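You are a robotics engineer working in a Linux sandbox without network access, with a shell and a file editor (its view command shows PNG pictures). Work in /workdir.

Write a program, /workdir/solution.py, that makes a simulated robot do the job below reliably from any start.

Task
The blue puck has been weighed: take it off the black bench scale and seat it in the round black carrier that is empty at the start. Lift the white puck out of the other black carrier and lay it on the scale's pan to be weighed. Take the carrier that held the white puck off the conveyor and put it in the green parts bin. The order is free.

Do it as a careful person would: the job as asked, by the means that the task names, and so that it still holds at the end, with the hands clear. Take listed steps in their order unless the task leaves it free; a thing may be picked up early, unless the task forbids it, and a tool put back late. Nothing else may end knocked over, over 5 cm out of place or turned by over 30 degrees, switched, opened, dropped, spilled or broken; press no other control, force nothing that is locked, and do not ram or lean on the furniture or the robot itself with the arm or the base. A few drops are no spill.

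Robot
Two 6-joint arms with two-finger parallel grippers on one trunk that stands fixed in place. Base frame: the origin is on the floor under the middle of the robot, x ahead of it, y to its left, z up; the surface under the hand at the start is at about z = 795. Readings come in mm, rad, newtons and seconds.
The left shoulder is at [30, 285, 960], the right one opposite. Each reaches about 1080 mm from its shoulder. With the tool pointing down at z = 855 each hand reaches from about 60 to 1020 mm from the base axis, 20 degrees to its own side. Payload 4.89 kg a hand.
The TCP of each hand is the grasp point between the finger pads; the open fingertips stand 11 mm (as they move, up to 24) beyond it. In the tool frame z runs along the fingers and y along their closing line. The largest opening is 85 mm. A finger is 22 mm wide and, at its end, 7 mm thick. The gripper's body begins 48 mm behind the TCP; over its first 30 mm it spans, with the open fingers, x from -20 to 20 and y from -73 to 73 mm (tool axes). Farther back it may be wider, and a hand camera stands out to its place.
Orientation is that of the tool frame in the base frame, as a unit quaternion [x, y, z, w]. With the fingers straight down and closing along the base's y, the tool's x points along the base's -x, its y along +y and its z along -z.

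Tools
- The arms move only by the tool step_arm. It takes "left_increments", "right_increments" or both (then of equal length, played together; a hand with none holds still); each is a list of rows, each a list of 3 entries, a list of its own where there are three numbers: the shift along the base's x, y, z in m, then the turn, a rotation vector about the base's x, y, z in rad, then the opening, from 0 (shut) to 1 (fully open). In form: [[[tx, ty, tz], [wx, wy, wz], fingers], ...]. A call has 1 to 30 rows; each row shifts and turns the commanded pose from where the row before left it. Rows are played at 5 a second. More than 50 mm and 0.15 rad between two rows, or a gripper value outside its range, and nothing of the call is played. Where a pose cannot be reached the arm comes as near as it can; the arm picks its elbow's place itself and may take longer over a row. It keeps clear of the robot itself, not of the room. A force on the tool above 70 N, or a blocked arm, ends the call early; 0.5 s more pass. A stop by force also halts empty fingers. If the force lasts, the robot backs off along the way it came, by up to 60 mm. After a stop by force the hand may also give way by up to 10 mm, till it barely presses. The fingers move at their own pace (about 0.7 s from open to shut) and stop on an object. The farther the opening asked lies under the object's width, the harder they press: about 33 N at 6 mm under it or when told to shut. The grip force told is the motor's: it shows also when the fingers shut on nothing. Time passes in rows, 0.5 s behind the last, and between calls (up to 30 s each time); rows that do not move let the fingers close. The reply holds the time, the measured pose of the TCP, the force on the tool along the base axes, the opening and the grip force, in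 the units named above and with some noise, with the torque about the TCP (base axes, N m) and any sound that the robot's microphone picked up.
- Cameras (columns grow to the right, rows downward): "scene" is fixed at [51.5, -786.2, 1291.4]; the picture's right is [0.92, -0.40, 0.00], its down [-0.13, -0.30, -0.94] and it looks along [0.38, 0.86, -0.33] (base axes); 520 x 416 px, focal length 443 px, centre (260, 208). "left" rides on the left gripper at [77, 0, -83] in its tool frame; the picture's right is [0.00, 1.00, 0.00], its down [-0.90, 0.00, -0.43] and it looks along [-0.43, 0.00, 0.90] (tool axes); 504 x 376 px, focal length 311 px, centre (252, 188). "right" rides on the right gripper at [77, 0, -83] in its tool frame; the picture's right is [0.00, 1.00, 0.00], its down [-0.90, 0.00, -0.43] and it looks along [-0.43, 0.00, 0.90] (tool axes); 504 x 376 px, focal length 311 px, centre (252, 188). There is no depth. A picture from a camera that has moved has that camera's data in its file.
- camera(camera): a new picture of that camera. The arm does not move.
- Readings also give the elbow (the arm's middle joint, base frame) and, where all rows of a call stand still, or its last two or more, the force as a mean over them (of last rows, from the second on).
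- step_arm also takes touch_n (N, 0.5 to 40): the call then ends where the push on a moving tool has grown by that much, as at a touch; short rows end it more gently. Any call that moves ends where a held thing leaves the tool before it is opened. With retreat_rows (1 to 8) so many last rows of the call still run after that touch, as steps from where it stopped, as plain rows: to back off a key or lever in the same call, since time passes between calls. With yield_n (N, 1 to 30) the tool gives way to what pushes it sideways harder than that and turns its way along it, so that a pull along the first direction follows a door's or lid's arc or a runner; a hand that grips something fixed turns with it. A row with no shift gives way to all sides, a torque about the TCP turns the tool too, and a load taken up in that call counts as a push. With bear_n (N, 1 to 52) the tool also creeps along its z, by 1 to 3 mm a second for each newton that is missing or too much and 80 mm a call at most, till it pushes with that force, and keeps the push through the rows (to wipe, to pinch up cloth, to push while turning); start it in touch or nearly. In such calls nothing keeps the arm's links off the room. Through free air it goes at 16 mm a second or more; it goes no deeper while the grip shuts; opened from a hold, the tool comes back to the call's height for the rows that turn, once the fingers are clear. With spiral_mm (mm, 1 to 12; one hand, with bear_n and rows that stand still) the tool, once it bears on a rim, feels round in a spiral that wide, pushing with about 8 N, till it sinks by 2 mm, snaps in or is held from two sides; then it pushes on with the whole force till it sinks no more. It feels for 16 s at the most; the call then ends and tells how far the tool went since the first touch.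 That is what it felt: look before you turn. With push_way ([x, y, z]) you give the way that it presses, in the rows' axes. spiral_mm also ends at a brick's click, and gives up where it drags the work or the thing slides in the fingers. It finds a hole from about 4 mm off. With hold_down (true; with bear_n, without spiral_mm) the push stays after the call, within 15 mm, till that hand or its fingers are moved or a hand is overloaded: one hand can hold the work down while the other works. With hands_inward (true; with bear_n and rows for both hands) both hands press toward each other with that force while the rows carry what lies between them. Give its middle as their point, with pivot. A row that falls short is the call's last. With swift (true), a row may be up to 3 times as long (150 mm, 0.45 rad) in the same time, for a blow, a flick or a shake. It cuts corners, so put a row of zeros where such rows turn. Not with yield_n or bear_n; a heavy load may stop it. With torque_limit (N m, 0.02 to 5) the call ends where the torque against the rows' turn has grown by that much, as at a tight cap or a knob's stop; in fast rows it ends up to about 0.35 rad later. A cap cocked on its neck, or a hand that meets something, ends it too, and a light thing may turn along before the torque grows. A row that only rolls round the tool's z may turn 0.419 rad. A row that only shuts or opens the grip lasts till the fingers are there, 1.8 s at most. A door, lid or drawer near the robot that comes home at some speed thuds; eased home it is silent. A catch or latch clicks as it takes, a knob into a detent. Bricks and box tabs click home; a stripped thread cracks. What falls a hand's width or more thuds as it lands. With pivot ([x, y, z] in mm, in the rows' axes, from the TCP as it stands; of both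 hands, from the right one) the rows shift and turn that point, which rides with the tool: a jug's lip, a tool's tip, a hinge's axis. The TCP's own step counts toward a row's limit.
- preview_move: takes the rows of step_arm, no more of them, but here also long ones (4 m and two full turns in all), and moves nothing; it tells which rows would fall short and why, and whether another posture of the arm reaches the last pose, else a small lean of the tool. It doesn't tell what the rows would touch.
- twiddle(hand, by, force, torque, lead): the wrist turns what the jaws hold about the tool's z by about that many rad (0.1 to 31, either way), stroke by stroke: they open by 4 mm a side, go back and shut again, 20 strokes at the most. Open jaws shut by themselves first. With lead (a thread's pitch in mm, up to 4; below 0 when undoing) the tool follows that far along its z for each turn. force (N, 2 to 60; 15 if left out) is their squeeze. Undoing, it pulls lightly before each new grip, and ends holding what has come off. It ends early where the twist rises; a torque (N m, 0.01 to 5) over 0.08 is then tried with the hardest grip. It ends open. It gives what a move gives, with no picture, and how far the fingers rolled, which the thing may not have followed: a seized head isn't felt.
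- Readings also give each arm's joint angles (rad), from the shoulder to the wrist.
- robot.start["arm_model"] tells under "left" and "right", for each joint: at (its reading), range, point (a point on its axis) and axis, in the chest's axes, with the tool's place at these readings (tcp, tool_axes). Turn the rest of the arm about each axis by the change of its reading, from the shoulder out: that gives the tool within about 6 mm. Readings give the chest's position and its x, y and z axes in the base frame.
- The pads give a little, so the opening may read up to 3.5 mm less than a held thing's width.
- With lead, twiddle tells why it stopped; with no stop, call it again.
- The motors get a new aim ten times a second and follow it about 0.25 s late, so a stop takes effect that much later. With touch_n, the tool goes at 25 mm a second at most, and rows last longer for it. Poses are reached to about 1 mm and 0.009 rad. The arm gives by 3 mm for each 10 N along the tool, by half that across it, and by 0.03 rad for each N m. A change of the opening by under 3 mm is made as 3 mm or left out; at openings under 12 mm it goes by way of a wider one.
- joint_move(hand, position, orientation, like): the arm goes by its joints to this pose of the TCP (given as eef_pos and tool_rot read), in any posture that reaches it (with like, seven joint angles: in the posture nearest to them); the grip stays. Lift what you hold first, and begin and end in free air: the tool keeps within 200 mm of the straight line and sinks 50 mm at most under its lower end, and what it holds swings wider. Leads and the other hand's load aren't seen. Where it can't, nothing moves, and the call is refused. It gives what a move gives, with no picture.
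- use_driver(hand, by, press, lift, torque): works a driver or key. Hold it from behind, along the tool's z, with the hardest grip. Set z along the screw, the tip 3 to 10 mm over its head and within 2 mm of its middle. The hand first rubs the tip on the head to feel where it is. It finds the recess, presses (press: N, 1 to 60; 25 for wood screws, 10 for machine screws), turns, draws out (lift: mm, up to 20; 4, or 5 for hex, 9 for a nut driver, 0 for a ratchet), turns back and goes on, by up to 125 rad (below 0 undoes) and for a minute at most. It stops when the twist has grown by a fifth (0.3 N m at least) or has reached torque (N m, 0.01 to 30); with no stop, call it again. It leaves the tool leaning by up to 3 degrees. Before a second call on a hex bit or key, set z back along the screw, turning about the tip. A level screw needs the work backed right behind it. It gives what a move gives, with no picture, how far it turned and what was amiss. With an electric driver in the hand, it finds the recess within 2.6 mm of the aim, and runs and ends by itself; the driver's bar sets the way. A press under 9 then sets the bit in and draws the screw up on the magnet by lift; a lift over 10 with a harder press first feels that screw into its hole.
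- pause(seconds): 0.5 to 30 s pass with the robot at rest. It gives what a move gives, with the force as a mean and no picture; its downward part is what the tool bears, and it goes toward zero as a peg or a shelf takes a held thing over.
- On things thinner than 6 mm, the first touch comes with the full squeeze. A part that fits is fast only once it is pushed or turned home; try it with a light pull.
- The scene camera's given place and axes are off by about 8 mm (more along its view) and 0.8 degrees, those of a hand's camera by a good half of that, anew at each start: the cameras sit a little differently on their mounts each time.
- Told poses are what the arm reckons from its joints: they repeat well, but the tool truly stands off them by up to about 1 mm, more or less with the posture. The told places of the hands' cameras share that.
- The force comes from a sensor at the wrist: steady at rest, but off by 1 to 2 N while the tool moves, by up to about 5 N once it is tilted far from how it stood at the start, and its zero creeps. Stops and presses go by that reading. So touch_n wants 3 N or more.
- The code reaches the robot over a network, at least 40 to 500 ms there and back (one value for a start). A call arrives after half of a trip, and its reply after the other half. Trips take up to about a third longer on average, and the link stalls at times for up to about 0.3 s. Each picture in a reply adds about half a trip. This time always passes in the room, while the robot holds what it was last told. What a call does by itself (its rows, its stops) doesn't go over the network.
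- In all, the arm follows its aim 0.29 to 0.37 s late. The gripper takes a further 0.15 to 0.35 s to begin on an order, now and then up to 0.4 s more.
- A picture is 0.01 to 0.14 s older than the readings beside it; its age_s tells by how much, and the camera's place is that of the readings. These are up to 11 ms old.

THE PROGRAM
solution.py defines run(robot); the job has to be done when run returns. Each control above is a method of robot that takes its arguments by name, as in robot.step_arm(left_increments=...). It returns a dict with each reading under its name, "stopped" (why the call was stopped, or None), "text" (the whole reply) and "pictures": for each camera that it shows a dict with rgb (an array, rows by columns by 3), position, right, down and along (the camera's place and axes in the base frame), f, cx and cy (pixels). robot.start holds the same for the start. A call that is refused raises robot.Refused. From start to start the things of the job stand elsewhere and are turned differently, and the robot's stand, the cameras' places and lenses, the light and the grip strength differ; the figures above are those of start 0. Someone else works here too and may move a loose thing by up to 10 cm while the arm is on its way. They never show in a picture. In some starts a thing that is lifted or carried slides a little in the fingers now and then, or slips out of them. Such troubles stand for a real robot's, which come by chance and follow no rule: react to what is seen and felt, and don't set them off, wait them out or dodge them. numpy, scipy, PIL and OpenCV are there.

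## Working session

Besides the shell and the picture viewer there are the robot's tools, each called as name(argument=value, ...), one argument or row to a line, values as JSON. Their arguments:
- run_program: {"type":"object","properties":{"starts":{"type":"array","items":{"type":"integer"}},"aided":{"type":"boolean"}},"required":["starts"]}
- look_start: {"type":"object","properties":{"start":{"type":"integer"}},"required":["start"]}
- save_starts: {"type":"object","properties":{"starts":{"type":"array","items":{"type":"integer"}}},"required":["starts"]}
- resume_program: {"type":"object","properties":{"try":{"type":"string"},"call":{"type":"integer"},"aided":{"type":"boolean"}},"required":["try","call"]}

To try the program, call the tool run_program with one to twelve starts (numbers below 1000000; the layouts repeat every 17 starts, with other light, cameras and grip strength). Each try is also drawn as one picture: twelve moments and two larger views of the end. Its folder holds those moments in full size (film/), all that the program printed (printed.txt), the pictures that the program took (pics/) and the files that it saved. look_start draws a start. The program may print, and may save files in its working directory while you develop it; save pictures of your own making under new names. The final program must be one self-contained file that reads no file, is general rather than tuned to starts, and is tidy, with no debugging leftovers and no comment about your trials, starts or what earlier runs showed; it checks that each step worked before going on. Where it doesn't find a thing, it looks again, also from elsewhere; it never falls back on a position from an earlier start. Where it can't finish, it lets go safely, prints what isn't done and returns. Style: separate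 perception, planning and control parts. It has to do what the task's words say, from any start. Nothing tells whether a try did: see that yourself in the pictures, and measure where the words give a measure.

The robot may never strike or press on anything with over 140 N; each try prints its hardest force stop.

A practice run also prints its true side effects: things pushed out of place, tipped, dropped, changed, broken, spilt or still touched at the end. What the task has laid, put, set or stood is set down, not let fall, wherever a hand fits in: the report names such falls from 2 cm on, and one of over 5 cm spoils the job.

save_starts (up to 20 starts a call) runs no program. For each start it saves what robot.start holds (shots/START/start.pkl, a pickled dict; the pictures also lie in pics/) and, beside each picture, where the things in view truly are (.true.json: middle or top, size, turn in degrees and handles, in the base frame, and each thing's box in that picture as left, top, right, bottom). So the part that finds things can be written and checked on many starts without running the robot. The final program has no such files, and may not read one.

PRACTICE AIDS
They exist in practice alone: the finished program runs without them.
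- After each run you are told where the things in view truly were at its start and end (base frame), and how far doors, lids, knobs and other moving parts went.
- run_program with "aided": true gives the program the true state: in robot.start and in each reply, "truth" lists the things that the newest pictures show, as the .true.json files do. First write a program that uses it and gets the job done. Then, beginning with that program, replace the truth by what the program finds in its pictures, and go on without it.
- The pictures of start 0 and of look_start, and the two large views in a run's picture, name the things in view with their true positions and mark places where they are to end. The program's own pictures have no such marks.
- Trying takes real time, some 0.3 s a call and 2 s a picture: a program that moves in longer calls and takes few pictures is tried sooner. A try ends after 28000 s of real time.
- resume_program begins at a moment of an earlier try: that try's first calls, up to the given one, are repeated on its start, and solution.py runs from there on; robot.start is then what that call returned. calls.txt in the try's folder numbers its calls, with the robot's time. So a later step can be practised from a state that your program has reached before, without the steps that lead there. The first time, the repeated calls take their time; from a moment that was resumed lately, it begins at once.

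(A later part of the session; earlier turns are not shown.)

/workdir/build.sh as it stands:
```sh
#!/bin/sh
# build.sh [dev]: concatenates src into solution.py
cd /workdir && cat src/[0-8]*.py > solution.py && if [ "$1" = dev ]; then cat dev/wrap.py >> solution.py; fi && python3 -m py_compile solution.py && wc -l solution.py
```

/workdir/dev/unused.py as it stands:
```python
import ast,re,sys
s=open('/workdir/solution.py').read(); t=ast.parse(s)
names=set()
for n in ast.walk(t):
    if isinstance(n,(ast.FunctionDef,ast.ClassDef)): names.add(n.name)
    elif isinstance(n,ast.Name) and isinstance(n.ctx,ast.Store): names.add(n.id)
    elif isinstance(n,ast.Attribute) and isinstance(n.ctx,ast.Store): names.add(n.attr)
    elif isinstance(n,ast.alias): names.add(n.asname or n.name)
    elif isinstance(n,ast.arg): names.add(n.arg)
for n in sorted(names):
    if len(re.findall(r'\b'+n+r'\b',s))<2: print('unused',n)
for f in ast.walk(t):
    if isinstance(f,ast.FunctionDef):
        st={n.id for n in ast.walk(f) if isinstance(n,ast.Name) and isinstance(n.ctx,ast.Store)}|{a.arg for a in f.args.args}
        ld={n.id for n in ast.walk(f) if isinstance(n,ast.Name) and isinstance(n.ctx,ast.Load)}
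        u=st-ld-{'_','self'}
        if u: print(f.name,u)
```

resume_program(
  try="042_start106",
  call=175,
)

```text
start 106: the program ran to its end; ended at 445 s after 104 calls; force stops 0; side effects: none; picture: runs/073_start106/film.png
truly, at the start (base frame, mm): puck middle [538.0, -35.0, 822.0], turned -90.0 degrees; carrier top [428.0, -229.0, 803.0], turned 11.0 degrees; puck middle [846.0, 214.0, 963.0], turned -90.0 degrees; bench scale pan top [538.0, -35.0, 813.0], turned -90.0 degrees; puck carrier middle [846.0, 214.0, 952.0], turned -90.0 degrees; good bin top [465.0, 367.0, 799.0], turned 145.0 degrees; parts bin middle [465.0, 367.0, 857.0], turned 145.0 degrees; bench scale tare button middle [434.0, -90.0, 814.0], slid to -0.0 (shut 0.0, open 2.0); bench scale middle [520.0, -35.0, 804.0], turned -90.0 degrees; puck carrier middle [428.0, -229.0, 801.0], turned 11.0 degrees
truly, at the end (base frame, mm): puck middle [428.0, -229.0, 812.0], turned -90.0 degrees; carrier top [428.0, -229.0, 803.0], turned 11.0 degrees; puck middle [537.0, -36.0, 822.0], turned -90.0 degrees; bench scale pan top [538.0, -35.0, 813.0], turned -90.0 degrees; puck carrier middle [457.0, 394.0, 805.0], turned -75.0 degrees; good bin top [459.0, 371.0, 799.0], turned 146.0 degrees; parts bin middle [459.0, 371.0, 857.0], turned 146.0 degrees; stop button middle [739.0, -317.0, 874.0], slid to -0.0 (shut 0.0, open 4.0); reset button middle [739.0, -379.0, 874.0], slid to -0.0 (shut 0.0, open 4.0); start button middle [739.0, -255.0, 874.0], slid to -0.0 (shut 0.0, open 4.0); puck carrier middle [428.0, -229.0, 801.0], turned 11.0 degrees
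truly, parts that move: bench scale tare button slides from 0 (shut) to 2 (open) mm: -0 at the start, -0 to -0 on the way, -0 at the end; stop button slides from 0 (shut) to 4 (open) mm: -0 at the start, -0 to -0 on the way, -0 at the end; reset button slides from 0 (shut) to 4 (open) mm: -0 at the start, -0 to -0 on the way, -0 at the end; start button slides from 0 (shut) to 4 (open) mm: -0 at the start, -0 to -0 on the way, -0 at the end; jog button slides from 0 (shut) to 4 (open) mm: -0 at the start, -0 to -0 on the way, -0 at the end; read button slides from 0 (shut) to 4 (open) mm: -0 at the start, -0 to -0 on the way, -0 at the end; direction switch turns from -30 (shut) to 30 (open) degrees: -30 at the start, -30 to -30 on the way, -30 at the end
Setback: the fingertips found nothing to rest on.
Setback: the conveyor's carrier slipped out of the fingers.
[]
```

```bash
cd /workdir; ./build.sh dev; python3 dev/unused.py; awk 'length>110' src/*.py
```

```text
1894 solution.py
unused __getattr__
unused __matmul__
unused _sys
unused resumed
```

run_program(
  starts=[146,147,148,149,150,151,152,153,154,155,156,157],
)

```text
start 146: the program ran to its end; ended at 367 s after 295 calls; force stops 0; side effects: none; picture: runs/074_start146/film.png
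truly, at the start (base frame, mm): puck middle [538.0, -135.0, 822.0], turned -90.0 degrees; carrier top [458.0, -299.0, 803.0], turned -67.0 degrees; puck middle [846.0, 114.0, 963.0], turned -90.0 degrees; bench scale pan top [538.0, -135.0, 813.0], turned -90.0 degrees; puck carrier middle [846.0, 114.0, 952.0], turned -90.0 degrees; good bin top [356.0, 312.0, 799.0], turned -134.0 degrees; start button middle [739.0, -355.0, 874.0], slid to -0.0 (shut 0.0, open 4.0); bench scale middle [520.0, -135.0, 804.0], turned -90.0 degrees; bench scale tare button middle [434.0, -190.0, 814.0], slid to -0.0 (shut 0.0, open 2.0); stop button middle [739.0, -417.0, 874.0], slid to -0.0 (shut 0.0, open 4.0); puck carrier middle [458.0, -299.0, 801.0], turned -67.0 degrees; direction switch middle [840.0, -370.0, 881.0], turned to -30.0 degrees (shut -30.0, open 30.0); reset button middle [739.0, -479.0, 874.0], slid to -0.0 (shut 0.0, open 4.0); parts bin middle [356.0, 312.0, 857.0], turned -134.0 degrees
truly, at the end (base frame, mm): puck middle [457.0, -299.0, 812.0], turned -91.0 degrees; carrier top [458.0, -299.0, 803.0], turned -67.0 degrees; puck middle [538.0, -137.0, 822.0], turned -93.0 degrees; bench scale pan top [538.0, -135.0, 813.0], turned -90.0 degrees; puck carrier middle [729.0, 397.0, 938.0], turned -46.0 degrees; good bin top [375.0, 328.0, 799.0], turned -144.0 degrees; start button middle [739.0, -355.0, 874.0], slid to -0.0 (shut 0.0, open 4.0); parts bin middle [375.0, 328.0, 857.0], turned -144.0 degrees; puck carrier middle [458.0, -299.0, 801.0], turned -67.0 degrees
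truly, parts that move: start button slides from 0 (shut) to 4 (open) mm: -0 at the start, -0 to -0 on the way, -0 at the end; bench scale tare button slides from 0 (shut) to 2 (open) mm: -0 at the start, -0 to -0 on the way, -0 at the end; stop button slides from 0 (shut) to 4 (open) mm: -0 at the start, -0 to -0 on the way, -0 at the end; direction switch turns from -30 (shut) to 30 (open) degrees: -30 at the start, -30 to -30 on the way, -30 at the end; reset button slides from 0 (shut) to 4 (open) mm: -0 at the start, -0 to -0 on the way, -0 at the end; read button slides from 0 (shut) to 4 (open) mm: -0 at the start, -0 to -0 on the way, -0 at the end; camera hold switch turns from -30 (shut) to 30 (open) degrees: -30 at the start, -30 to -30 on the way, -30 at the end; jog button slides from 0 (shut) to 4 (open) mm: -0 at the start, -0 to -0 on the way, -0 at the end
Setback: the blue puck slipped out of the fingers.
Setback: the conveyor's carrier slipped out of the fingers.
Setback: the conveyor's carrier is nowhere to be seen.
Setback: the conveyor's carrier is nowhere to be seen.
Not done: putting the conveyor's carrier in the bin.

start 147: the program ran to its end; ended at 203 s after 167 calls; force stops 0; side effects: none; picture: runs/074_start147/film.png
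truly, at the start (base frame, mm): puck middle [488.0, -135.0, 822.0], turned -90.0 degrees; carrier top [504.0, -310.0, 803.0], turned 121.0 degrees; puck middle [796.0, 114.0, 963.0], turned -90.0 degrees; bench scale pan top [488.0, -135.0, 813.0], turned -90.0 degrees; puck carrier middle [796.0, 114.0, 952.0], turned -90.0 degrees; good bin top [411.0, 295.0, 799.0], turned 46.0 degrees; parts bin middle [411.0, 295.0, 857.0], turned 46.0 degrees; start button middle [689.0, -355.0, 874.0], slid to -0.0 (shut 0.0, open 4.0); puck carrier middle [504.0, -310.0, 801.0], turned 121.0 degrees; stop button middle [689.0, -417.0, 874.0], slid to -0.0 (shut 0.0, open 4.0); bench scale tare button middle [384.0, -190.0, 814.0], slid to -0.0 (shut 0.0, open 2.0); bench scale middle [470.0, -135.0, 804.0], turned -90.0 degrees
truly, at the end (base frame, mm): puck middle [504.0, -310.0, 812.0], turned -90.0 degrees; carrier top [504.0, -310.0, 803.0], turned 121.0 degrees; puck middle [488.0, -137.0, 822.0], turned -87.0 degrees; bench scale pan top [488.0, -135.0, 813.0], turned -90.0 degrees; puck carrier middle [425.0, 288.0, 805.0], turned -104.0 degrees; good bin top [411.0, 295.0, 799.0], turned 46.0 degrees; stop button middle [689.0, -417.0, 874.0], slid to -0.0 (shut 0.0, open 4.0); start button middle [689.0, -355.0, 874.0], slid to -0.0 (shut 0.0, open 4.0); parts bin middle [411.0, 295.0, 857.0], turned 46.0 degrees; puck carrier middle [504.0, -310.0, 801.0], turned 121.0 degrees
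truly, parts that move: start button slides from 0 (shut) to 4 (open) mm: -0 at the start, -0 to -0 on the way, -0 at the end; stop button slides from 0 (shut) to 4 (open) mm: -0 at the start, -0 to -0 on the way, -0 at the end; bench scale tare button slides from 0 (shut) to 2 (open) mm: -0 at the start, -0 to -0 on the way, -0 at the end; jog button slides from 0 (shut) to 4 (open) mm: -0 at the start, -0 to -0 on the way, -0 at the end; read button slides from 0 (shut) to 4 (open) mm: -0 at the start, -0 to -0 on the way, -0 at the end; direction switch turns from -30 (shut) to 30 (open) degrees: -30 at the start, -30 to -30 on the way, -30 at the end; camera hold switch turns from -30 (shut) to 30 (open) degrees: -30 at the start, -30 to -30 on the way, -30 at the end
Setback: the white puck slipped out of the fingers.
All three steps are done.

start 148: the program ran to its end; ended at 242 s after 158 calls; force stops 0; side effects: none; picture: runs/074_start148/film.png
truly, at the start (base frame, mm): puck middle [588.0, -135.0, 822.0], turned -90.0 degrees; carrier top [504.0, -365.0, 803.0], turned -120.0 degrees; puck middle [896.0, 114.0, 963.0], turned -90.0 degrees; bench scale pan top [588.0, -135.0, 813.0], turned -90.0 degrees; puck carrier middle [896.0, 114.0, 952.0], turned -90.0 degrees; good bin top [428.0, 137.0, 799.0], turned -125.0 degrees; puck carrier middle [504.0, -365.0, 801.0], turned -120.0 degrees; parts bin middle [428.0, 137.0, 857.0], turned -125.0 degrees; bench scale tare button middle [484.0, -190.0, 814.0], slid to -0.0 (shut 0.0, open 2.0); bench scale middle [570.0, -135.0, 804.0], turned -90.0 degrees; start button middle [789.0, -355.0, 874.0], slid to -0.0 (shut 0.0, open 4.0)
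truly, at the end (base frame, mm): puck middle [504.0, -364.0, 812.0], turned -94.0 degrees; carrier top [504.0, -365.0, 803.0], turned -120.0 degrees; puck middle [587.0, -139.0, 822.0], turned -93.0 degrees; bench scale pan top [588.0, -135.0, 813.0], turned -90.0 degrees; puck carrier middle [433.0, 140.0, 805.0], turned 23.0 degrees; good bin top [428.0, 137.0, 799.0], turned -125.0 degrees; parts bin middle [428.0, 137.0, 857.0], turned -125.0 degrees; start button middle [789.0, -355.0, 874.0], slid to -0.0 (shut 0.0, open 4.0); puck carrier middle [504.0, -365.0, 801.0], turned -120.0 degrees
truly, parts that move: bench scale tare button slides from 0 (shut) to 2 (open) mm: -0 at the start, -0 to -0 on the way, -0 at the end; start button slides from 0 (shut) to 4 (open) mm: -0 at the start, -0 to -0 on the way, -0 at the end; stop button slides from 0 (shut) to 4 (open) mm: -0 at the start, -0 to -0 on the way, -0 at the end; direction switch turns from -30 (shut) to 30 (open) degrees: -30 at the start, -30 to -30 on the way, -30 at the end
All three steps are done.

start 149: the program ran to its end; ended at 185 s after 152 calls; force stops 0; side effects: none; picture: runs/074_start149/film.png
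truly, at the start (base frame, mm): puck middle [588.0, -35.0, 822.0], turned -90.0 degrees; carrier top [640.0, -208.0, 803.0], turned -153.0 degrees; puck middle [896.0, 214.0, 963.0], turned -90.0 degrees; bench scale pan top [588.0, -35.0, 813.0], turned -90.0 degrees; puck carrier middle [896.0, 214.0, 952.0], turned -90.0 degrees; good bin top [500.0, 422.0, 799.0], turned -72.0 degrees; parts bin middle [500.0, 422.0, 857.0], turned -72.0 degrees; bench scale tare button middle [484.0, -90.0, 814.0], slid to -0.0 (shut 0.0, open 2.0); bench scale middle [570.0, -35.0, 804.0], turned -90.0 degrees
truly, at the end (base frame, mm): puck middle [640.0, -208.0, 812.0], turned -90.0 degrees; carrier top [640.0, -208.0, 803.0], turned -153.0 degrees; puck middle [593.0, -33.0, 822.0], turned -90.0 degrees; bench scale pan top [588.0, -35.0, 813.0], turned -90.0 degrees; puck carrier middle [509.0, 433.0, 805.0], turned -40.0 degrees; good bin top [500.0, 422.0, 799.0], turned -72.0 degrees; parts bin middle [500.0, 422.0, 857.0], turned -72.0 degrees; stop button middle [789.0, -317.0, 874.0], slid to -0.0 (shut 0.0, open 4.0); reset button middle [789.0, -379.0, 874.0], slid to -0.0 (shut 0.0, open 4.0); start button middle [789.0, -255.0, 874.0], slid to -0.0 (shut 0.0, open 4.0); jog button middle [789.0, -441.0, 874.0], slid to -0.0 (shut 0.0, open 4.0); puck carrier middle [640.0, -208.0, 801.0], turned -153.0 degrees
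truly, parts that move: bench scale tare button slides from 0 (shut) to 2 (open) mm: -0 at the start, -0 to -0 on the way, -0 at the end; stop button slides from 0 (shut) to 4 (open) mm: -0 at the start, -0 to -0 on the way, -0 at the end; reset button slides from 0 (shut) to 4 (open) mm: -0 at the start, -0 to -0 on the way, -0 at the end; start button slides from 0 (shut) to 4 (open) mm: -0 at the start, -0 to -0 on the way, -0 at the end; jog button slides from 0 (shut) to 4 (open) mm: -0 at the start, -0 to -0 on the way, -0 at the end; direction switch turns from -30 (shut) to 30 (open) degrees: -30 at the start, -30 to -30 on the way, -30 at the end; camera hold switch turns from -30 (shut) to 30 (open) degrees: -30 at the start, -30 to -30 on the way, -30 at the end; speed dial turns from -60 (shut) to 60 (open) degrees: 0 at the start, 0 to 0 on the way, 0 at the end
All three steps are done.

start 150: the program ran to its end; ended at 218 s after 175 calls; force stops 0; side effects: none; picture: runs/074_start150/film.png
truly, at the start (base frame, mm): puck middle [588.0, -85.0, 822.0], turned -90.0 degrees; carrier top [605.0, -278.0, 803.0], turned 99.0 degrees; puck middle [896.0, 164.0, 963.0], turned -90.0 degrees; bench scale pan top [588.0, -85.0, 813.0], turned -90.0 degrees; puck carrier middle [896.0, 164.0, 952.0], turned -90.0 degrees; good bin top [537.0, 370.0, 799.0], turned 21.0 degrees; bench scale tare button middle [484.0, -140.0, 814.0], slid to -0.0 (shut 0.0, open 2.0); bench scale middle [570.0, -85.0, 804.0], turned -90.0 degrees
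truly, at the end (base frame, mm): puck middle [604.0, -279.0, 812.0], turned -92.0 degrees; carrier top [605.0, -279.0, 803.0], turned 100.0 degrees; puck middle [834.0, 128.0, 804.0], turned -87.0 degrees; bench scale pan top [588.0, -85.0, 813.0], turned -90.0 degrees; puck carrier middle [546.0, 358.0, 805.0], turned -11.0 degrees; good bin top [537.0, 370.0, 799.0], turned 21.0 degrees; parts bin middle [537.0, 370.0, 857.0], turned 21.0 degrees; start button middle [789.0, -305.0, 874.0], slid to -0.0 (shut 0.0, open 4.0); puck carrier middle [605.0, -279.0, 801.0], turned 100.0 degrees
truly, parts that move: bench scale tare button slides from 0 (shut) to 2 (open) mm: -0 at the start, -0 to -0 on the way, -0 at the end; stop button slides from 0 (shut) to 4 (open) mm: -0 at the start, -0 to -0 on the way, -0 at the end; reset button slides from 0 (shut) to 4 (open) mm: -0 at the start, -0 to -0 on the way, -0 at the end; start button slides from 0 (shut) to 4 (open) mm: -0 at the start, -0 to -0 on the way, -0 at the end; direction switch turns from -30 (shut) to 30 (open) degrees: -30 at the start, -30 to -30 on the way, -30 at the end; camera hold switch turns from -30 (shut) to 30 (open) degrees: -30 at the start, -30 to -30 on the way, -30 at the end; speed dial turns from -60 (shut) to 60 (open) degrees: 0 at the start, 0 to 0 on the way, 0 at the end
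Setback: the blue puck slipped out of the fingers.
Setback: the white puck slipped out of the fingers.
Setback: no hand can get at the white puck.
Setback: no hand can get at the white puck.
Not done: laying the white puck on the scale's pan.

start 151: the program ran to its end; ended at 188 s after 158 calls; force stops 0; side effects: none; picture: runs/074_start151/film.png
truly, at the start (base frame, mm): puck middle [588.0, -135.0, 822.0], turned -90.0 degrees; carrier top [370.0, -190.0, 803.0], turned -78.0 degrees; puck middle [896.0, 114.0, 963.0], turned -90.0 degrees; bench scale pan top [588.0, -135.0, 813.0], turned -90.0 degrees; puck carrier middle [896.0, 114.0, 952.0], turned -90.0 degrees; good bin top [414.0, 150.0, 799.0], turned 107.0 degrees; parts bin middle [414.0, 150.0, 857.0], turned 107.0 degrees; bench scale tare button middle [484.0, -190.0, 814.0], slid to -0.0 (shut 0.0, open 2.0)
truly, at the end (base frame, mm): puck middle [370.0, -191.0, 812.0], turned -90.0 degrees; carrier top [370.0, -190.0, 803.0], turned -78.0 degrees; puck middle [590.0, -135.0, 822.0], turned -90.0 degrees; bench scale pan top [588.0, -135.0, 813.0], turned -90.0 degrees; puck carrier middle [427.0, 160.0, 805.0], turned -42.0 degrees; good bin top [414.0, 150.0, 799.0], turned 106.0 degrees; start button middle [789.0, -355.0, 874.0], slid to -0.0 (shut 0.0, open 4.0); parts bin middle [414.0, 150.0, 857.0], turned 106.0 degrees
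truly, parts that move: bench scale tare button slides from 0 (shut) to 2 (open) mm: -0 at the start, -0 to -0 on the way, -0 at the end; stop button slides from 0 (shut) to 4 (open) mm: -0 at the start, -0 to -0 on the way, -0 at the end; start button slides from 0 (shut) to 4 (open) mm: -0 at the start, -0 to -0 on the way, -0 at the end
All three steps are done.

start 152: the program ran to its end; ended at 181 s after 156 calls; force stops 0; side effects: none; picture: runs/074_start152/film.png
truly, at the start (base frame, mm): puck middle [488.0, -135.0, 822.0], turned -90.0 degrees; carrier top [423.0, -389.0, 803.0], turned 54.0 degrees; puck middle [796.0, 114.0, 963.0], turned -90.0 degrees; bench scale pan top [488.0, -135.0, 813.0], turned -90.0 degrees; puck carrier middle [796.0, 114.0, 952.0], turned -90.0 degrees; start button middle [689.0, -355.0, 874.0], slid to -0.0 (shut 0.0, open 4.0); stop button middle [689.0, -417.0, 874.0], slid to -0.0 (shut 0.0, open 4.0); parts bin middle [304.0, 110.0, 857.0], turned -143.0 degrees; reset button middle [689.0, -479.0, 874.0], slid to -0.0 (shut 0.0, open 4.0); direction switch middle [790.0, -370.0, 881.0], turned to -30.0 degrees (shut -30.0, open 30.0); bench scale middle [470.0, -135.0, 804.0], turned -90.0 degrees; puck carrier middle [423.0, -389.0, 801.0], turned 54.0 degrees; camera hold switch middle [790.0, -465.0, 881.0], turned to -30.0 degrees (shut -30.0, open 30.0); jog button middle [689.0, -541.0, 874.0], slid to -0.0 (shut 0.0, open 4.0); bench scale tare button middle [384.0, -190.0, 814.0], slid to -0.0 (shut 0.0, open 2.0)
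truly, at the end (base frame, mm): puck middle [422.0, -390.0, 812.0], turned -94.0 degrees; carrier top [423.0, -389.0, 803.0], turned 54.0 degrees; puck middle [485.0, -134.0, 822.0], turned -87.0 degrees; bench scale pan top [488.0, -135.0, 813.0], turned -90.0 degrees; puck carrier middle [316.0, 101.0, 805.0], turned -112.0 degrees; good bin top [304.0, 110.0, 799.0], turned -143.0 degrees; stop button middle [689.0, -417.0, 874.0], slid to -0.0 (shut 0.0, open 4.0); reset button middle [689.0, -479.0, 874.0], slid to -0.0 (shut 0.0, open 4.0); start button middle [689.0, -355.0, 874.0], slid to -0.0 (shut 0.0, open 4.0); parts bin middle [304.0, 110.0, 857.0], turned -143.0 degrees; jog button middle [689.0, -541.0, 874.0], slid to -0.0 (shut 0.0, open 4.0); puck carrier middle [423.0, -389.0, 801.0], turned 54.0 degrees; read button middle [689.0, -603.0, 874.0], slid to -0.0 (shut 0.0, open 4.0)
truly, parts that move: start button slides from 0 (shut) to 4 (open) mm: -0 at the start, -0 to -0 on the way, -0 at the end; stop button slides from 0 (shut) to 4 (open) mm: -0 at the start, -0 to -0 on the way, -0 at the end; reset button slides from 0 (shut) to 4 (open) mm: -0 at the start, -0 to -0 on the way, -0 at the end; direction switch turns from -30 (shut) to 30 (open) degrees: -30 at the start, -30 to -30 on the way, -30 at the end; camera hold switch turns from -30 (shut) to 30 (open) degrees: -30 at the start, -30 to -30 on the way, -30 at the end; jog button slides from 0 (shut) to 4 (open) mm: -0 at the start, -0 to -0 on the way, -0 at the end; bench scale tare button slides from 0 (shut) to 2 (open) mm: -0 at the start, -0 to -0 on the way, -0 at the end; read button slides from 0 (shut) to 4 (open) mm: -0 at the start, -0 to -0 on the way, -0 at the end
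All three steps are done.

start 153: the program ran to its end; ended at 284 s after 226 calls; force stops 0; side effects: none; picture: runs/074_start153/film.png
truly, at the start (base frame, mm): puck middle [488.0, -135.0, 822.0], turned -90.0 degrees; carrier top [266.0, -159.0, 803.0], turned 57.0 degrees; puck middle [796.0, 114.0, 963.0], turned -90.0 degrees; bench scale pan top [488.0, -135.0, 813.0], turned -90.0 degrees; puck carrier middle [796.0, 114.0, 952.0], turned -90.0 degrees; good bin top [332.0, 181.0, 799.0], turned -175.0 degrees; start button middle [689.0, -355.0, 874.0], slid to -0.0 (shut 0.0, open 4.0); bench scale middle [470.0, -135.0, 804.0], turned -90.0 degrees; bench scale tare button middle [384.0, -190.0, 814.0], slid to -0.0 (shut 0.0, open 2.0); stop button middle [689.0, -417.0, 874.0], slid to -0.0 (shut 0.0, open 4.0); parts bin middle [332.0, 181.0, 857.0], turned -175.0 degrees; direction switch middle [790.0, -370.0, 881.0], turned to -30.0 degrees (shut -30.0, open 30.0); reset button middle [689.0, -479.0, 874.0], slid to -0.0 (shut 0.0, open 4.0)
truly, at the end (base frame, mm): puck middle [265.0, -159.0, 812.0], turned -91.0 degrees; carrier top [266.0, -159.0, 803.0], turned 57.0 degrees; puck middle [485.0, -135.0, 822.0], turned -90.0 degrees; bench scale pan top [488.0, -135.0, 813.0], turned -90.0 degrees; puck carrier middle [339.0, 181.0, 805.0], turned -53.0 degrees; good bin top [332.0, 181.0, 799.0], turned -175.0 degrees; stop button middle [689.0, -417.0, 874.0], slid to -0.0 (shut 0.0, open 4.0); reset button middle [689.0, -479.0, 874.0], slid to -0.0 (shut 0.0, open 4.0); parts bin middle [332.0, 181.0, 857.0], turned -175.0 degrees; start button middle [689.0, -355.0, 874.0], slid to -0.0 (shut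 0.0, open 4.0); jog button middle [689.0, -541.0, 874.0], slid to -0.0 (shut 0.0, open 4.0); read button middle [689.0, -603.0, 874.0], slid to -0.0 (shut 0.0, open 4.0)
truly, parts that move: start button slides from 0 (shut) to 4 (open) mm: -0 at the start, -0 to -0 on the way, -0 at the end; bench scale tare button slides from 0 (shut) to 2 (open) mm: -0 at the start, -0 to -0 on the way, -0 at the end; stop button slides from 0 (shut) to 4 (open) mm: -0 at the start, -0 to -0 on the way, -0 at the end; direction switch turns from -30 (shut) to 30 (open) degrees: -30 at the start, -30 to -30 on the way, -30 at the end; reset button slides from 0 (shut) to 4 (open) mm: -0 at the start, -0 to -0 on the way, -0 at the end; jog button slides from 0 (shut) to 4 (open) mm: -0 at the start, -0 to -0 on the way, -0 at the end; read button slides from 0 (shut) to 4 (open) mm: -0 at the start, -0 to -0 on the way, -0 at the end; camera hold switch turns from -30 (shut) to 30 (open) degrees: -30 at the start, -30 to -30 on the way, -30 at the end
Setback: the white puck slipped out of the fingers.
Setback: the conveyor's carrier slipped out of the fingers.
Setback: the conveyor's carrier slipped out of the fingers.
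Setback: the conveyor's carrier slipped out of the fingers.
All three steps are done.

start 154: the program ran to its end; ended at 185 s after 156 calls; force stops 0; side effects: none; picture: runs/074_start154/film.png
truly, at the start (base frame, mm): puck middle [538.0, -35.0, 822.0], turned -90.0 degrees; carrier top [451.0, -211.0, 803.0], turned -15.0 degrees; puck middle [846.0, 214.0, 963.0], turned -90.0 degrees; bench scale pan top [538.0, -35.0, 813.0], turned -90.0 degrees; puck carrier middle [846.0, 214.0, 952.0], turned -90.0 degrees; good bin top [486.0, 321.0, 799.0], turned -37.0 degrees; parts bin middle [486.0, 321.0, 857.0], turned -37.0 degrees; bench scale tare button middle [434.0, -90.0, 814.0], slid to -0.0 (shut 0.0, open 2.0); bench scale middle [520.0, -35.0, 804.0], turned -90.0 degrees; puck carrier middle [451.0, -211.0, 801.0], turned -15.0 degrees; start button middle [739.0, -255.0, 874.0], slid to -0.0 (shut 0.0, open 4.0)
truly, at the end (base frame, mm): puck middle [451.0, -211.0, 812.0], turned -95.0 degrees; carrier top [451.0, -211.0, 803.0], turned -15.0 degrees; puck middle [541.0, -37.0, 822.0], turned -90.0 degrees; bench scale pan top [538.0, -35.0, 813.0], turned -90.0 degrees; puck carrier middle [474.0, 296.0, 805.0], turned 174.0 degrees; good bin top [486.0, 321.0, 799.0], turned -37.0 degrees; parts bin middle [486.0, 321.0, 857.0], turned -37.0 degrees; stop button middle [739.0, -317.0, 874.0], slid to -0.0 (shut 0.0, open 4.0); reset button middle [739.0, -379.0, 874.0], slid to -0.0 (shut 0.0, open 4.0); start button middle [739.0, -255.0, 874.0], slid to -0.0 (shut 0.0, open 4.0); puck carrier middle [451.0, -211.0, 801.0], turned -15.0 degrees
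truly, parts that move: bench scale tare button slides from 0 (shut) to 2 (open) mm: -0 at the start, -0 to -0 on the way, -0 at the end; start button slides from 0 (shut) to 4 (open) mm: -0 at the start, -0 to -0 on the way, -0 at the end; stop button slides from 0 (shut) to 4 (open) mm: -0 at the start, -0 to -0 on the way, -0 at the end; reset button slides from 0 (shut) to 4 (open) mm: -0 at the start, -0 to -0 on the way, -0 at the end; jog button slides from 0 (shut) to 4 (open) mm: -0 at the start, -0 to -0 on the way, -0 at the end; direction switch turns from -30 (shut) to 30 (open) degrees: -30 at the start, -30 to -30 on the way, -30 at the end; camera hold switch turns from -30 (shut) to 30 (open) degrees: -30 at the start, -30 to -30 on the way, -30 at the end
All three steps are done.

start 155: the program ran to its end; ended at 183 s after 152 calls; force stops 0; side effects: none; picture: runs/074_start155/film.png
truly, at the start (base frame, mm): puck middle [538.0, -135.0, 822.0], turned -90.0 degrees; carrier top [617.0, -356.0, 803.0], turned 138.0 degrees; puck middle [846.0, 114.0, 963.0], turned -90.0 degrees; bench scale pan top [538.0, -135.0, 813.0], turned -90.0 degrees; puck carrier middle [846.0, 114.0, 952.0], turned -90.0 degrees; good bin top [435.0, 261.0, 799.0], turned 18.0 degrees; bench scale tare button middle [434.0, -190.0, 814.0], slid to -0.0 (shut 0.0, open 2.0); bench scale middle [520.0, -135.0, 804.0], turned -90.0 degrees; parts bin middle [435.0, 261.0, 857.0], turned 18.0 degrees; start button middle [739.0, -355.0, 874.0], slid to -0.0 (shut 0.0, open 4.0); puck carrier middle [617.0, -356.0, 801.0], turned 138.0 degrees; stop button middle [739.0, -417.0, 874.0], slid to -0.0 (shut 0.0, open 4.0)
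truly, at the end (base frame, mm): puck middle [617.0, -355.0, 812.0], turned -90.0 degrees; carrier top [617.0, -356.0, 803.0], turned 138.0 degrees; puck middle [540.0, -134.0, 822.0], turned -90.0 degrees; bench scale pan top [538.0, -135.0, 813.0], turned -90.0 degrees; puck carrier middle [449.0, 245.0, 805.0], turned -14.0 degrees; good bin top [435.0, 261.0, 799.0], turned 18.0 degrees; parts bin middle [435.0, 261.0, 857.0], turned 18.0 degrees; stop button middle [739.0, -417.0, 874.0], slid to -0.0 (shut 0.0, open 4.0); reset button middle [739.0, -479.0, 874.0], slid to -0.0 (shut 0.0, open 4.0); start button middle [739.0, -355.0, 874.0], slid to -0.0 (shut 0.0, open 4.0); puck carrier middle [617.0, -356.0, 801.0], turned 138.0 degrees
truly, parts that move: bench scale tare button slides from 0 (shut) to 2 (open) mm: -0 at the start, -0 to -0 on the way, -0 at the end; start button slides from 0 (shut) to 4 (open) mm: -0 at the start, -0 to -0 on the way, -0 at the end; stop button slides from 0 (shut) to 4 (open) mm: -0 at the start, -0 to -0 on the way, -0 at the end; reset button slides from 0 (shut) to 4 (open) mm: -0 at the start, -0 to -0 on the way, -0 at the end; read button slides from 0 (shut) to 4 (open) mm: -0 at the start, -0 to -0 on the way, -0 at the end; direction switch turns from -30 (shut) to 30 (open) degrees: -30 at the start, -30 to -30 on the way, -30 at the end; camera hold switch turns from -30 (shut) to 30 (open) degrees: -30 at the start, -30 to -30 on the way, -30 at the end; speed dial turns from -60 (shut) to 60 (open) degrees: 0 at the start, 0 to 0 on the way, 0 at the end
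All three steps are done.

start 156: the program ran to its end; ended at 197 s after 175 calls; force stops 0; side effects: none; picture: runs/074_start156/film.png
truly, at the start (base frame, mm): puck middle [538.0, -85.0, 822.0], turned -90.0 degrees; carrier top [483.0, -320.0, 803.0], turned -7.0 degrees; puck middle [846.0, 164.0, 963.0], turned -90.0 degrees; bench scale pan top [538.0, -85.0, 813.0], turned -90.0 degrees; puck carrier middle [846.0, 164.0, 952.0], turned -90.0 degrees; good bin top [488.0, 154.0, 799.0], turned -163.0 degrees; parts bin middle [488.0, 154.0, 857.0], turned -163.0 degrees; puck carrier middle [483.0, -320.0, 801.0], turned -7.0 degrees; bench scale tare button middle [434.0, -140.0, 814.0], slid to -0.0 (shut 0.0, open 2.0); start button middle [739.0, -305.0, 874.0], slid to -0.0 (shut 0.0, open 4.0); stop button middle [739.0, -367.0, 874.0], slid to -0.0 (shut 0.0, open 4.0); bench scale middle [520.0, -85.0, 804.0], turned -90.0 degrees; reset button middle [739.0, -429.0, 874.0], slid to -0.0 (shut 0.0, open 4.0); jog button middle [739.0, -491.0, 874.0], slid to -0.0 (shut 0.0, open 4.0)
truly, at the end (base frame, mm): puck middle [483.0, -321.0, 812.0], turned -77.0 degrees; carrier top [483.0, -321.0, 803.0], turned -7.0 degrees; puck middle [540.0, -87.0, 822.0], turned -90.0 degrees; bench scale pan top [538.0, -85.0, 813.0], turned -90.0 degrees; puck carrier middle [507.0, 129.0, 805.0], turned -130.0 degrees; good bin top [488.0, 154.0, 799.0], turned -163.0 degrees; parts bin middle [488.0, 154.0, 857.0], turned -163.0 degrees; stop button middle [739.0, -367.0, 874.0], slid to -0.0 (shut 0.0, open 4.0); reset button middle [739.0, -429.0, 874.0], slid to -0.0 (shut 0.0, open 4.0); start button middle [739.0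, -305.0, 874.0], slid to -0.0 (shut 0.0, open 4.0); jog button middle [739.0, -491.0, 874.0], slid to -0.0 (shut 0.0, open 4.0); puck carrier middle [483.0, -321.0, 801.0], turned -7.0 degrees; read button middle [739.0, -553.0, 874.0], slid to -0.0 (shut 0.0, open 4.0)
truly, parts that move: bench scale tare button slides from 0 (shut) to 2 (open) mm: -0 at the start, -0 to -0 on the way, -0 at the end; start button slides from 0 (shut) to 4 (open) mm: -0 at the start, -0 to -0 on the way, -0 at the end; stop button slides from 0 (shut) to 4 (open) mm: -0 at the start, -0 to -0 on the way, -0 at the end; reset button slides from 0 (shut) to 4 (open) mm: -0 at the start, -0 to -0 on the way, -0 at the end; jog button slides from 0 (shut) to 4 (open) mm: -0 at the start, -0 to -0 on the way, -0 at the end; read button slides from 0 (shut) to 4 (open) mm: -0 at the start, -0 to -0 on the way, -0 at the end; direction switch turns from -30 (shut) to 30 (open) degrees: -30 at the start, -30 to -30 on the way, -30 at the end; camera hold switch turns from -30 (shut) to 30 (open) degrees: -30 at the start, -30 to -30 on the way, -30 at the end
Setback: the blue puck slipped out of the fingers.
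All three steps are done.

start 157: the program ran to its end; ended at 194 s after 151 calls; force stops 0; side effects: none; picture: runs/074_start157/film.png
truly, at the start (base frame, mm): puck middle [538.0, -35.0, 822.0], turned -90.0 degrees; carrier top [428.0, -229.0, 803.0], turned 11.0 degrees; puck middle [846.0, 214.0, 963.0], turned -90.0 degrees; bench scale pan top [538.0, -35.0, 813.0], turned -90.0 degrees; puck carrier middle [846.0, 214.0, 952.0], turned -90.0 degrees; good bin top [465.0, 367.0, 799.0], turned 145.0 degrees; bench scale tare button middle [434.0, -90.0, 814.0], slid to -0.0 (shut 0.0, open 2.0); parts bin middle [465.0, 367.0, 857.0], turned 145.0 degrees; puck carrier middle [428.0, -229.0, 801.0], turned 11.0 degrees; bench scale middle [520.0, -35.0, 804.0], turned -90.0 degrees
truly, at the end (base frame, mm): puck middle [428.0, -229.0, 812.0], turned -90.0 degrees; carrier top [428.0, -229.0, 803.0], turned 11.0 degrees; puck middle [538.0, -34.0, 822.0], turned -90.0 degrees; bench scale pan top [538.0, -35.0, 813.0], turned -90.0 degrees; puck carrier middle [470.0, 359.0, 805.0], turned -67.0 degrees; good bin top [465.0, 367.0, 799.0], turned 145.0 degrees; parts bin middle [465.0, 367.0, 857.0], turned 145.0 degrees; stop button middle [739.0, -317.0, 874.0], slid to -0.0 (shut 0.0, open 4.0); reset button middle [739.0, -379.0, 874.0], slid to -0.0 (shut 0.0, open 4.0); start button middle [739.0, -255.0, 874.0], slid to -0.0 (shut 0.0, open 4.0); puck carrier middle [428.0, -229.0, 801.0], turned 11.0 degrees
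truly, parts that move: bench scale tare button slides from 0 (shut) to 2 (open) mm: -0 at the start, -0 to -0 on the way, -0 at the end; stop button slides from 0 (shut) to 4 (open) mm: -0 at the start, -0 to -0 on the way, -0 at the end; reset button slides from 0 (shut) to 4 (open) mm: -0 at the start, -0 to -0 on the way, -0 at the end; start button slides from 0 (shut) to 4 (open) mm: -0 at the start, -0 to -0 on the way, -0 at the end; direction switch turns from -30 (shut) to 30 (open) degrees: -30 at the start, -30 to -30 on the way, -30 at the end; camera hold switch turns from -30 (shut) to 30 (open) degrees: -30 at the start, -30 to -30 on the way, -30 at the end
All three steps are done.
```

```bash
cd /workdir; grep -n "slipped" runs/074_start146/log.txt runs/074_start150/log.txt; awk '/conveyor.s carrier slipped/{f=NR} {l[NR]=$0} END{for(i=f-14;i<f+22;i++) print l[i]}' runs/074_start146/log.txt | cut -c1-180; echo; awk '/white puck slipped/{f=NR} {l[NR]=$0} END{for(i=f-8;i<f+30;i++) print l[i]}' runs/074_start150/log.txt | cut -c1-180
```

```text
runs/074_start146/log.txt:36:PRINT Setback: the blue puck slipped out of the fingers.
runs/074_start146/log.txt:108:PRINT Setback: the conveyor's carrier slipped out of the fingers.
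runs/074_start150/log.txt:37:PRINT Setback: the blue puck slipped out of the fingers.
runs/074_start150/log.txt:79:PRINT Setback: the white puck slipped out of the fingers.
116 preview left left hand would fall short: row 3, 4, 5 (row 3: joint 3 at its end (1 is at the shoulder); short by 66.0 mm and 0.0 rad; no clear posture reaches the 
118 t130.6 left 9  [804.5, 114.6, 1151.0] yaw 0 tip 11 F [-0.2, 0.9, -0.4] o 84.7 
120 PIC 21 left [804.5, 114.6, 1150.4]  | 
   spot conveyor's carrier [846.7, 114.0, 952.1] tilt 0 sup 0.94 0.0s
121 t134.6 left 1  [804.5, 114.6, 1150.4] yaw 0 tip 12 F [0.2, 0.7, -0.1] o 25.5 
123 t137.2 left 9  [808.3, 91.8, 1011.8] yaw -60 tip 0 F [0.5, 0.8, 0.1] o 25.5 
125 PIC 22 left [808.3, 92.0, 1011.9]  | 
   spot conveyor's carrier [846.0, 114.0, 952.6] tilt 0 sup 0.93 0.0s
126 t139.4 left 1  [808.3, 92.0, 1011.9] yaw -60 tip 0 F [0.1, 1.3, 0.4] o 25.5 
127 t143.0 left 13 {'touch_n': 4.0} [808.2, 92.0, 977.5] yaw -60 tip 0 F [0.8, 0.4, 0.6] o 25.5 stopped in row 13 (left hand): the force on the tool changed by as much as was a
128 t143.9 left 1  [808.2, 92.0, 977.5] yaw -60 tip 0 F [0.7, 0.3, 0.5] o 25.5 
129 t145.7 left 1  [808.5, 92.1, 978.1] yaw -60 tip 0 F [1.1, 0.6, 1.6] o 11.3 
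130 t146.8 left 2  [808.4, 91.8, 997.1] yaw -60 tip 0 F [-0.1, 1.3, -1.1] o 11.3 
132 t152.5 left 30  [716.2, 401.9, 1010.6] yaw -7 tip 8 F [0.3, 0.3, -0.5] o 0.0 stopped in row 15 (left hand): the held thing left the tool; the commanded pose 
PRINT Setback: the conveyor's carrier slipped out of the fingers.
133 t153.8 left 1  [716.1, 402.1, 1010.6] yaw -7 tip 8 F [0.5, 0.5, -0.4] o 20.0 
134 pause {'seconds': 1.0} 
136 t157.3 left 5  [636.6, 440.8, 985.9] yaw 0 tip 25 F [0.7, 1.7, 0.3] o 20.0 
137 t159.4 left 1  [636.7, 440.7, 985.8] yaw 0 tip 25 F [0.9, 1.1, 0.5] o 84.7 
139 PIC 23 left [636.7, 440.7, 985.8]  | 
   spot conveyor's carrier None 1.8s
141 t164.3 left 5  [515.7, 440.3, 1131.4] yaw 0 tip 25 F [1.0, 1.3, 0.2] o 84.7 
143 PIC 24 left [515.4, 440.1, 1132.0]  | 
   spot conveyor's carrier None 1.3s
145 t168.6 left 4  [570.6, 399.6, 1175.8] yaw 0 tip 0 F [-0.2, 1.1, -0.2] o 84.7 
147 PIC 25 left [570.7, 399.7, 1175.6]  | 
   spot conveyor's carrier None 1.6s
148 preview left left hand would fall short: row 4 (row 4: joint 3 at its end (1 is at the shoulder); short by 39.0 mm and 0.0 rad; no clear posture reaches the last p
150 t173.4 left 5  [749.0, 419.9, 1217.2] yaw 0 tip 11 F [0.2, 1.1, -0.5] o 84.7 
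152 PIC 26 left [748.6, 420.1, 1217.6]  | 
   spot conveyor's carrier None 2.1s
153 preview left left hand would fall short: row 2, 3, 4 (row 2: joint 3 at its end (1 is at the shoulder); short by 49.0 mm and 0.035 rad; no clear posture reaches th
155 t179.8 left 6  [748.3, 160.0, 1217.9] yaw 0 tip 12 F [0.7, 1.7, 0.9] o 84.7 
157 PIC 27 left [748.3, 160.0, 1217.9]  | 
   spot conveyor's carrier None 1.7s
159 t185.9 left 10  [350.6, 270.2, 1175.8] yaw 0 tip 0 F [-0.5, 1.4, 0.3] o 84.7 

88 t95.0 left 4  [893.6, 163.2, 1007.8] yaw 0 tip 0 F [0.6, -0.1, -0.1] o 85.3 
90 PIC 15 left [893.7, 163.2, 1008.1]  | 
   spot white puck [895.7, 164.0, 962.6] tilt 0 sup 0.97 0.0s
91 t97.1 left 1  [895.9, 163.7, 1007.8] yaw 0 tip 0 F [0.2, 0.2, -0.2] o 85.3 
92 t100.2 left 12 {'touch_n': 4.0} [896.4, 163.4, 974.9] yaw 0 tip 0 F [0.1, 0.4, 0.2] o 85.3 
93 t102.1 left 1  [896.4, 163.4, 975.2] yaw 0 tip 0 F [0.8, 0.5, 2.7] o 76.0 
94 t103.2 left 2  [896.5, 163.5, 994.1] yaw 0 tip 0 F [0.1, 0.0, -1.6] o 76.0 
96 t106.2 left 24  [773.2, 121.2, 987.8] yaw 0 tip 0 F [0.2, -0.2, 0.1] o 9.7 stopped in row 7 (left hand): the held thing left the tool; the commanded pose i
PRINT Setback: the white puck slipped out of the fingers.
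97 t108.1 left 1  [773.3, 121.3, 987.6] yaw 0 tip 0 F [0.6, -0.2, -0.1] o 85.0 
98 pause {'seconds': 1.0} 
100 t111.4 left 4  [692.7, 124.3, 992.0] yaw 0 tip 25 F [-0.4, -0.1, 0.0] o 85.0 
102 PIC 16 left [692.8, 124.2, 992.0]  | 
   spot white puck [835.4, 128.1, 801.1] tilt 0 sup 0.85 0.8s
104 t114.6 left 2  [756.1, 129.9, 989.2] yaw 0 tip 25 F [-0.8, -0.2, -0.2] o 85.0 
106 PIC 17 left [755.8, 129.8, 988.8]  | 
   spot white puck [833.9, 127.5, 801.9] tilt 0 sup 0.90 0.0s
PRINT Setback: no hand can get at the white puck.
112 t130.1 left 1  [755.9, 129.9, 1008.6] yaw 0 tip 25 F [0.0, -0.2, -0.7] o 85.0 
113 preview left left hand would fall short: row 2, 3, 4 (row 2: joint 3 at its end (1 is at the shoulder); short by 45.0 mm and 0.087 rad; no clear posture reaches th
115 t131.8 left 4  [857.8, 165.0, 1149.5] yaw 0 tip 12 F [-0.1, 0.2, 0.1] o 85.0 
117 PIC 18 left [858.1, 164.9, 1149.2]  | 
   spot conveyor's carrier [895.1, 163.2, 950.5] tilt 0 sup 0.94 0.0s
118 t135.5 left 1  [858.1, 165.0, 1149.2] yaw 0 tip 12 F [-0.2, 0.2, -0.2] o 25.6 
120 t138.1 left 9  [857.5, 141.8, 1009.9] yaw -60 tip 0 F [0.2, 0.0, -0.1] o 25.6 
122 PIC 19 left [857.4, 141.9, 1010.1]  | 
   spot conveyor's carrier [896.1, 164.2, 951.9] tilt 0 sup 0.96 0.0s
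123 t140.2 left 1  [858.4, 141.4, 1011.2] yaw -60 tip 0 F [0.2, -0.1, 0.2] o 25.6 
124 t143.7 left 13 {'touch_n': 4.0} [858.4, 143.1, 977.6] yaw -60 tip 0 F [0.0, 0.3, 1.3] o 25.6 stopped in row 13 (left hand): the force on the tool changed by as much as was a
125 t144.6 left 1  [858.4, 143.1, 977.6] yaw -60 tip 0 F [0.2, 0.3, 0.7] o 25.6 
126 t145.9 left 1  [858.4, 143.1, 978.1] yaw -60 tip 1 F [-0.2, 0.5, 2.3] o 11.2 
127 t147.0 left 2  [858.1, 143.2, 997.9] yaw -60 tip 1 F [0.8, 0.1, -2.0] o 11.2 
129 t153.3 left 21  [558.2, 325.3, 1002.3] yaw 20 tip 17 F [0.1, -0.3, -1.5] o 11.2 
131 PIC 20 left [558.3, 325.1, 1002.3] held [-1.1, 44.1, 25.2] tilt 0 sup 0.68 | 
   spot bin [537.5, 369.7, 795.0] yaw -69.3 0.0s
132 t161.8 left 30 {'touch_n': 4.0} [558.4, 325.5, 854.1] yaw 21 tip 17 F [0.2, -0.3, -0.6] o 11.2 stopped in row 30 (left hand): the force on the tool changed by as much as was a
133 t163.1 left 1  [558.1, 325.6, 854.4] yaw 21 tip 17 F [0.0, -0.2, 0.1] o 24.5 
134 t164.4 left 3  [558.4, 326.0, 888.2] yaw 21 tip 17 F [0.1, -0.7, -0.4] o 24.5 
```

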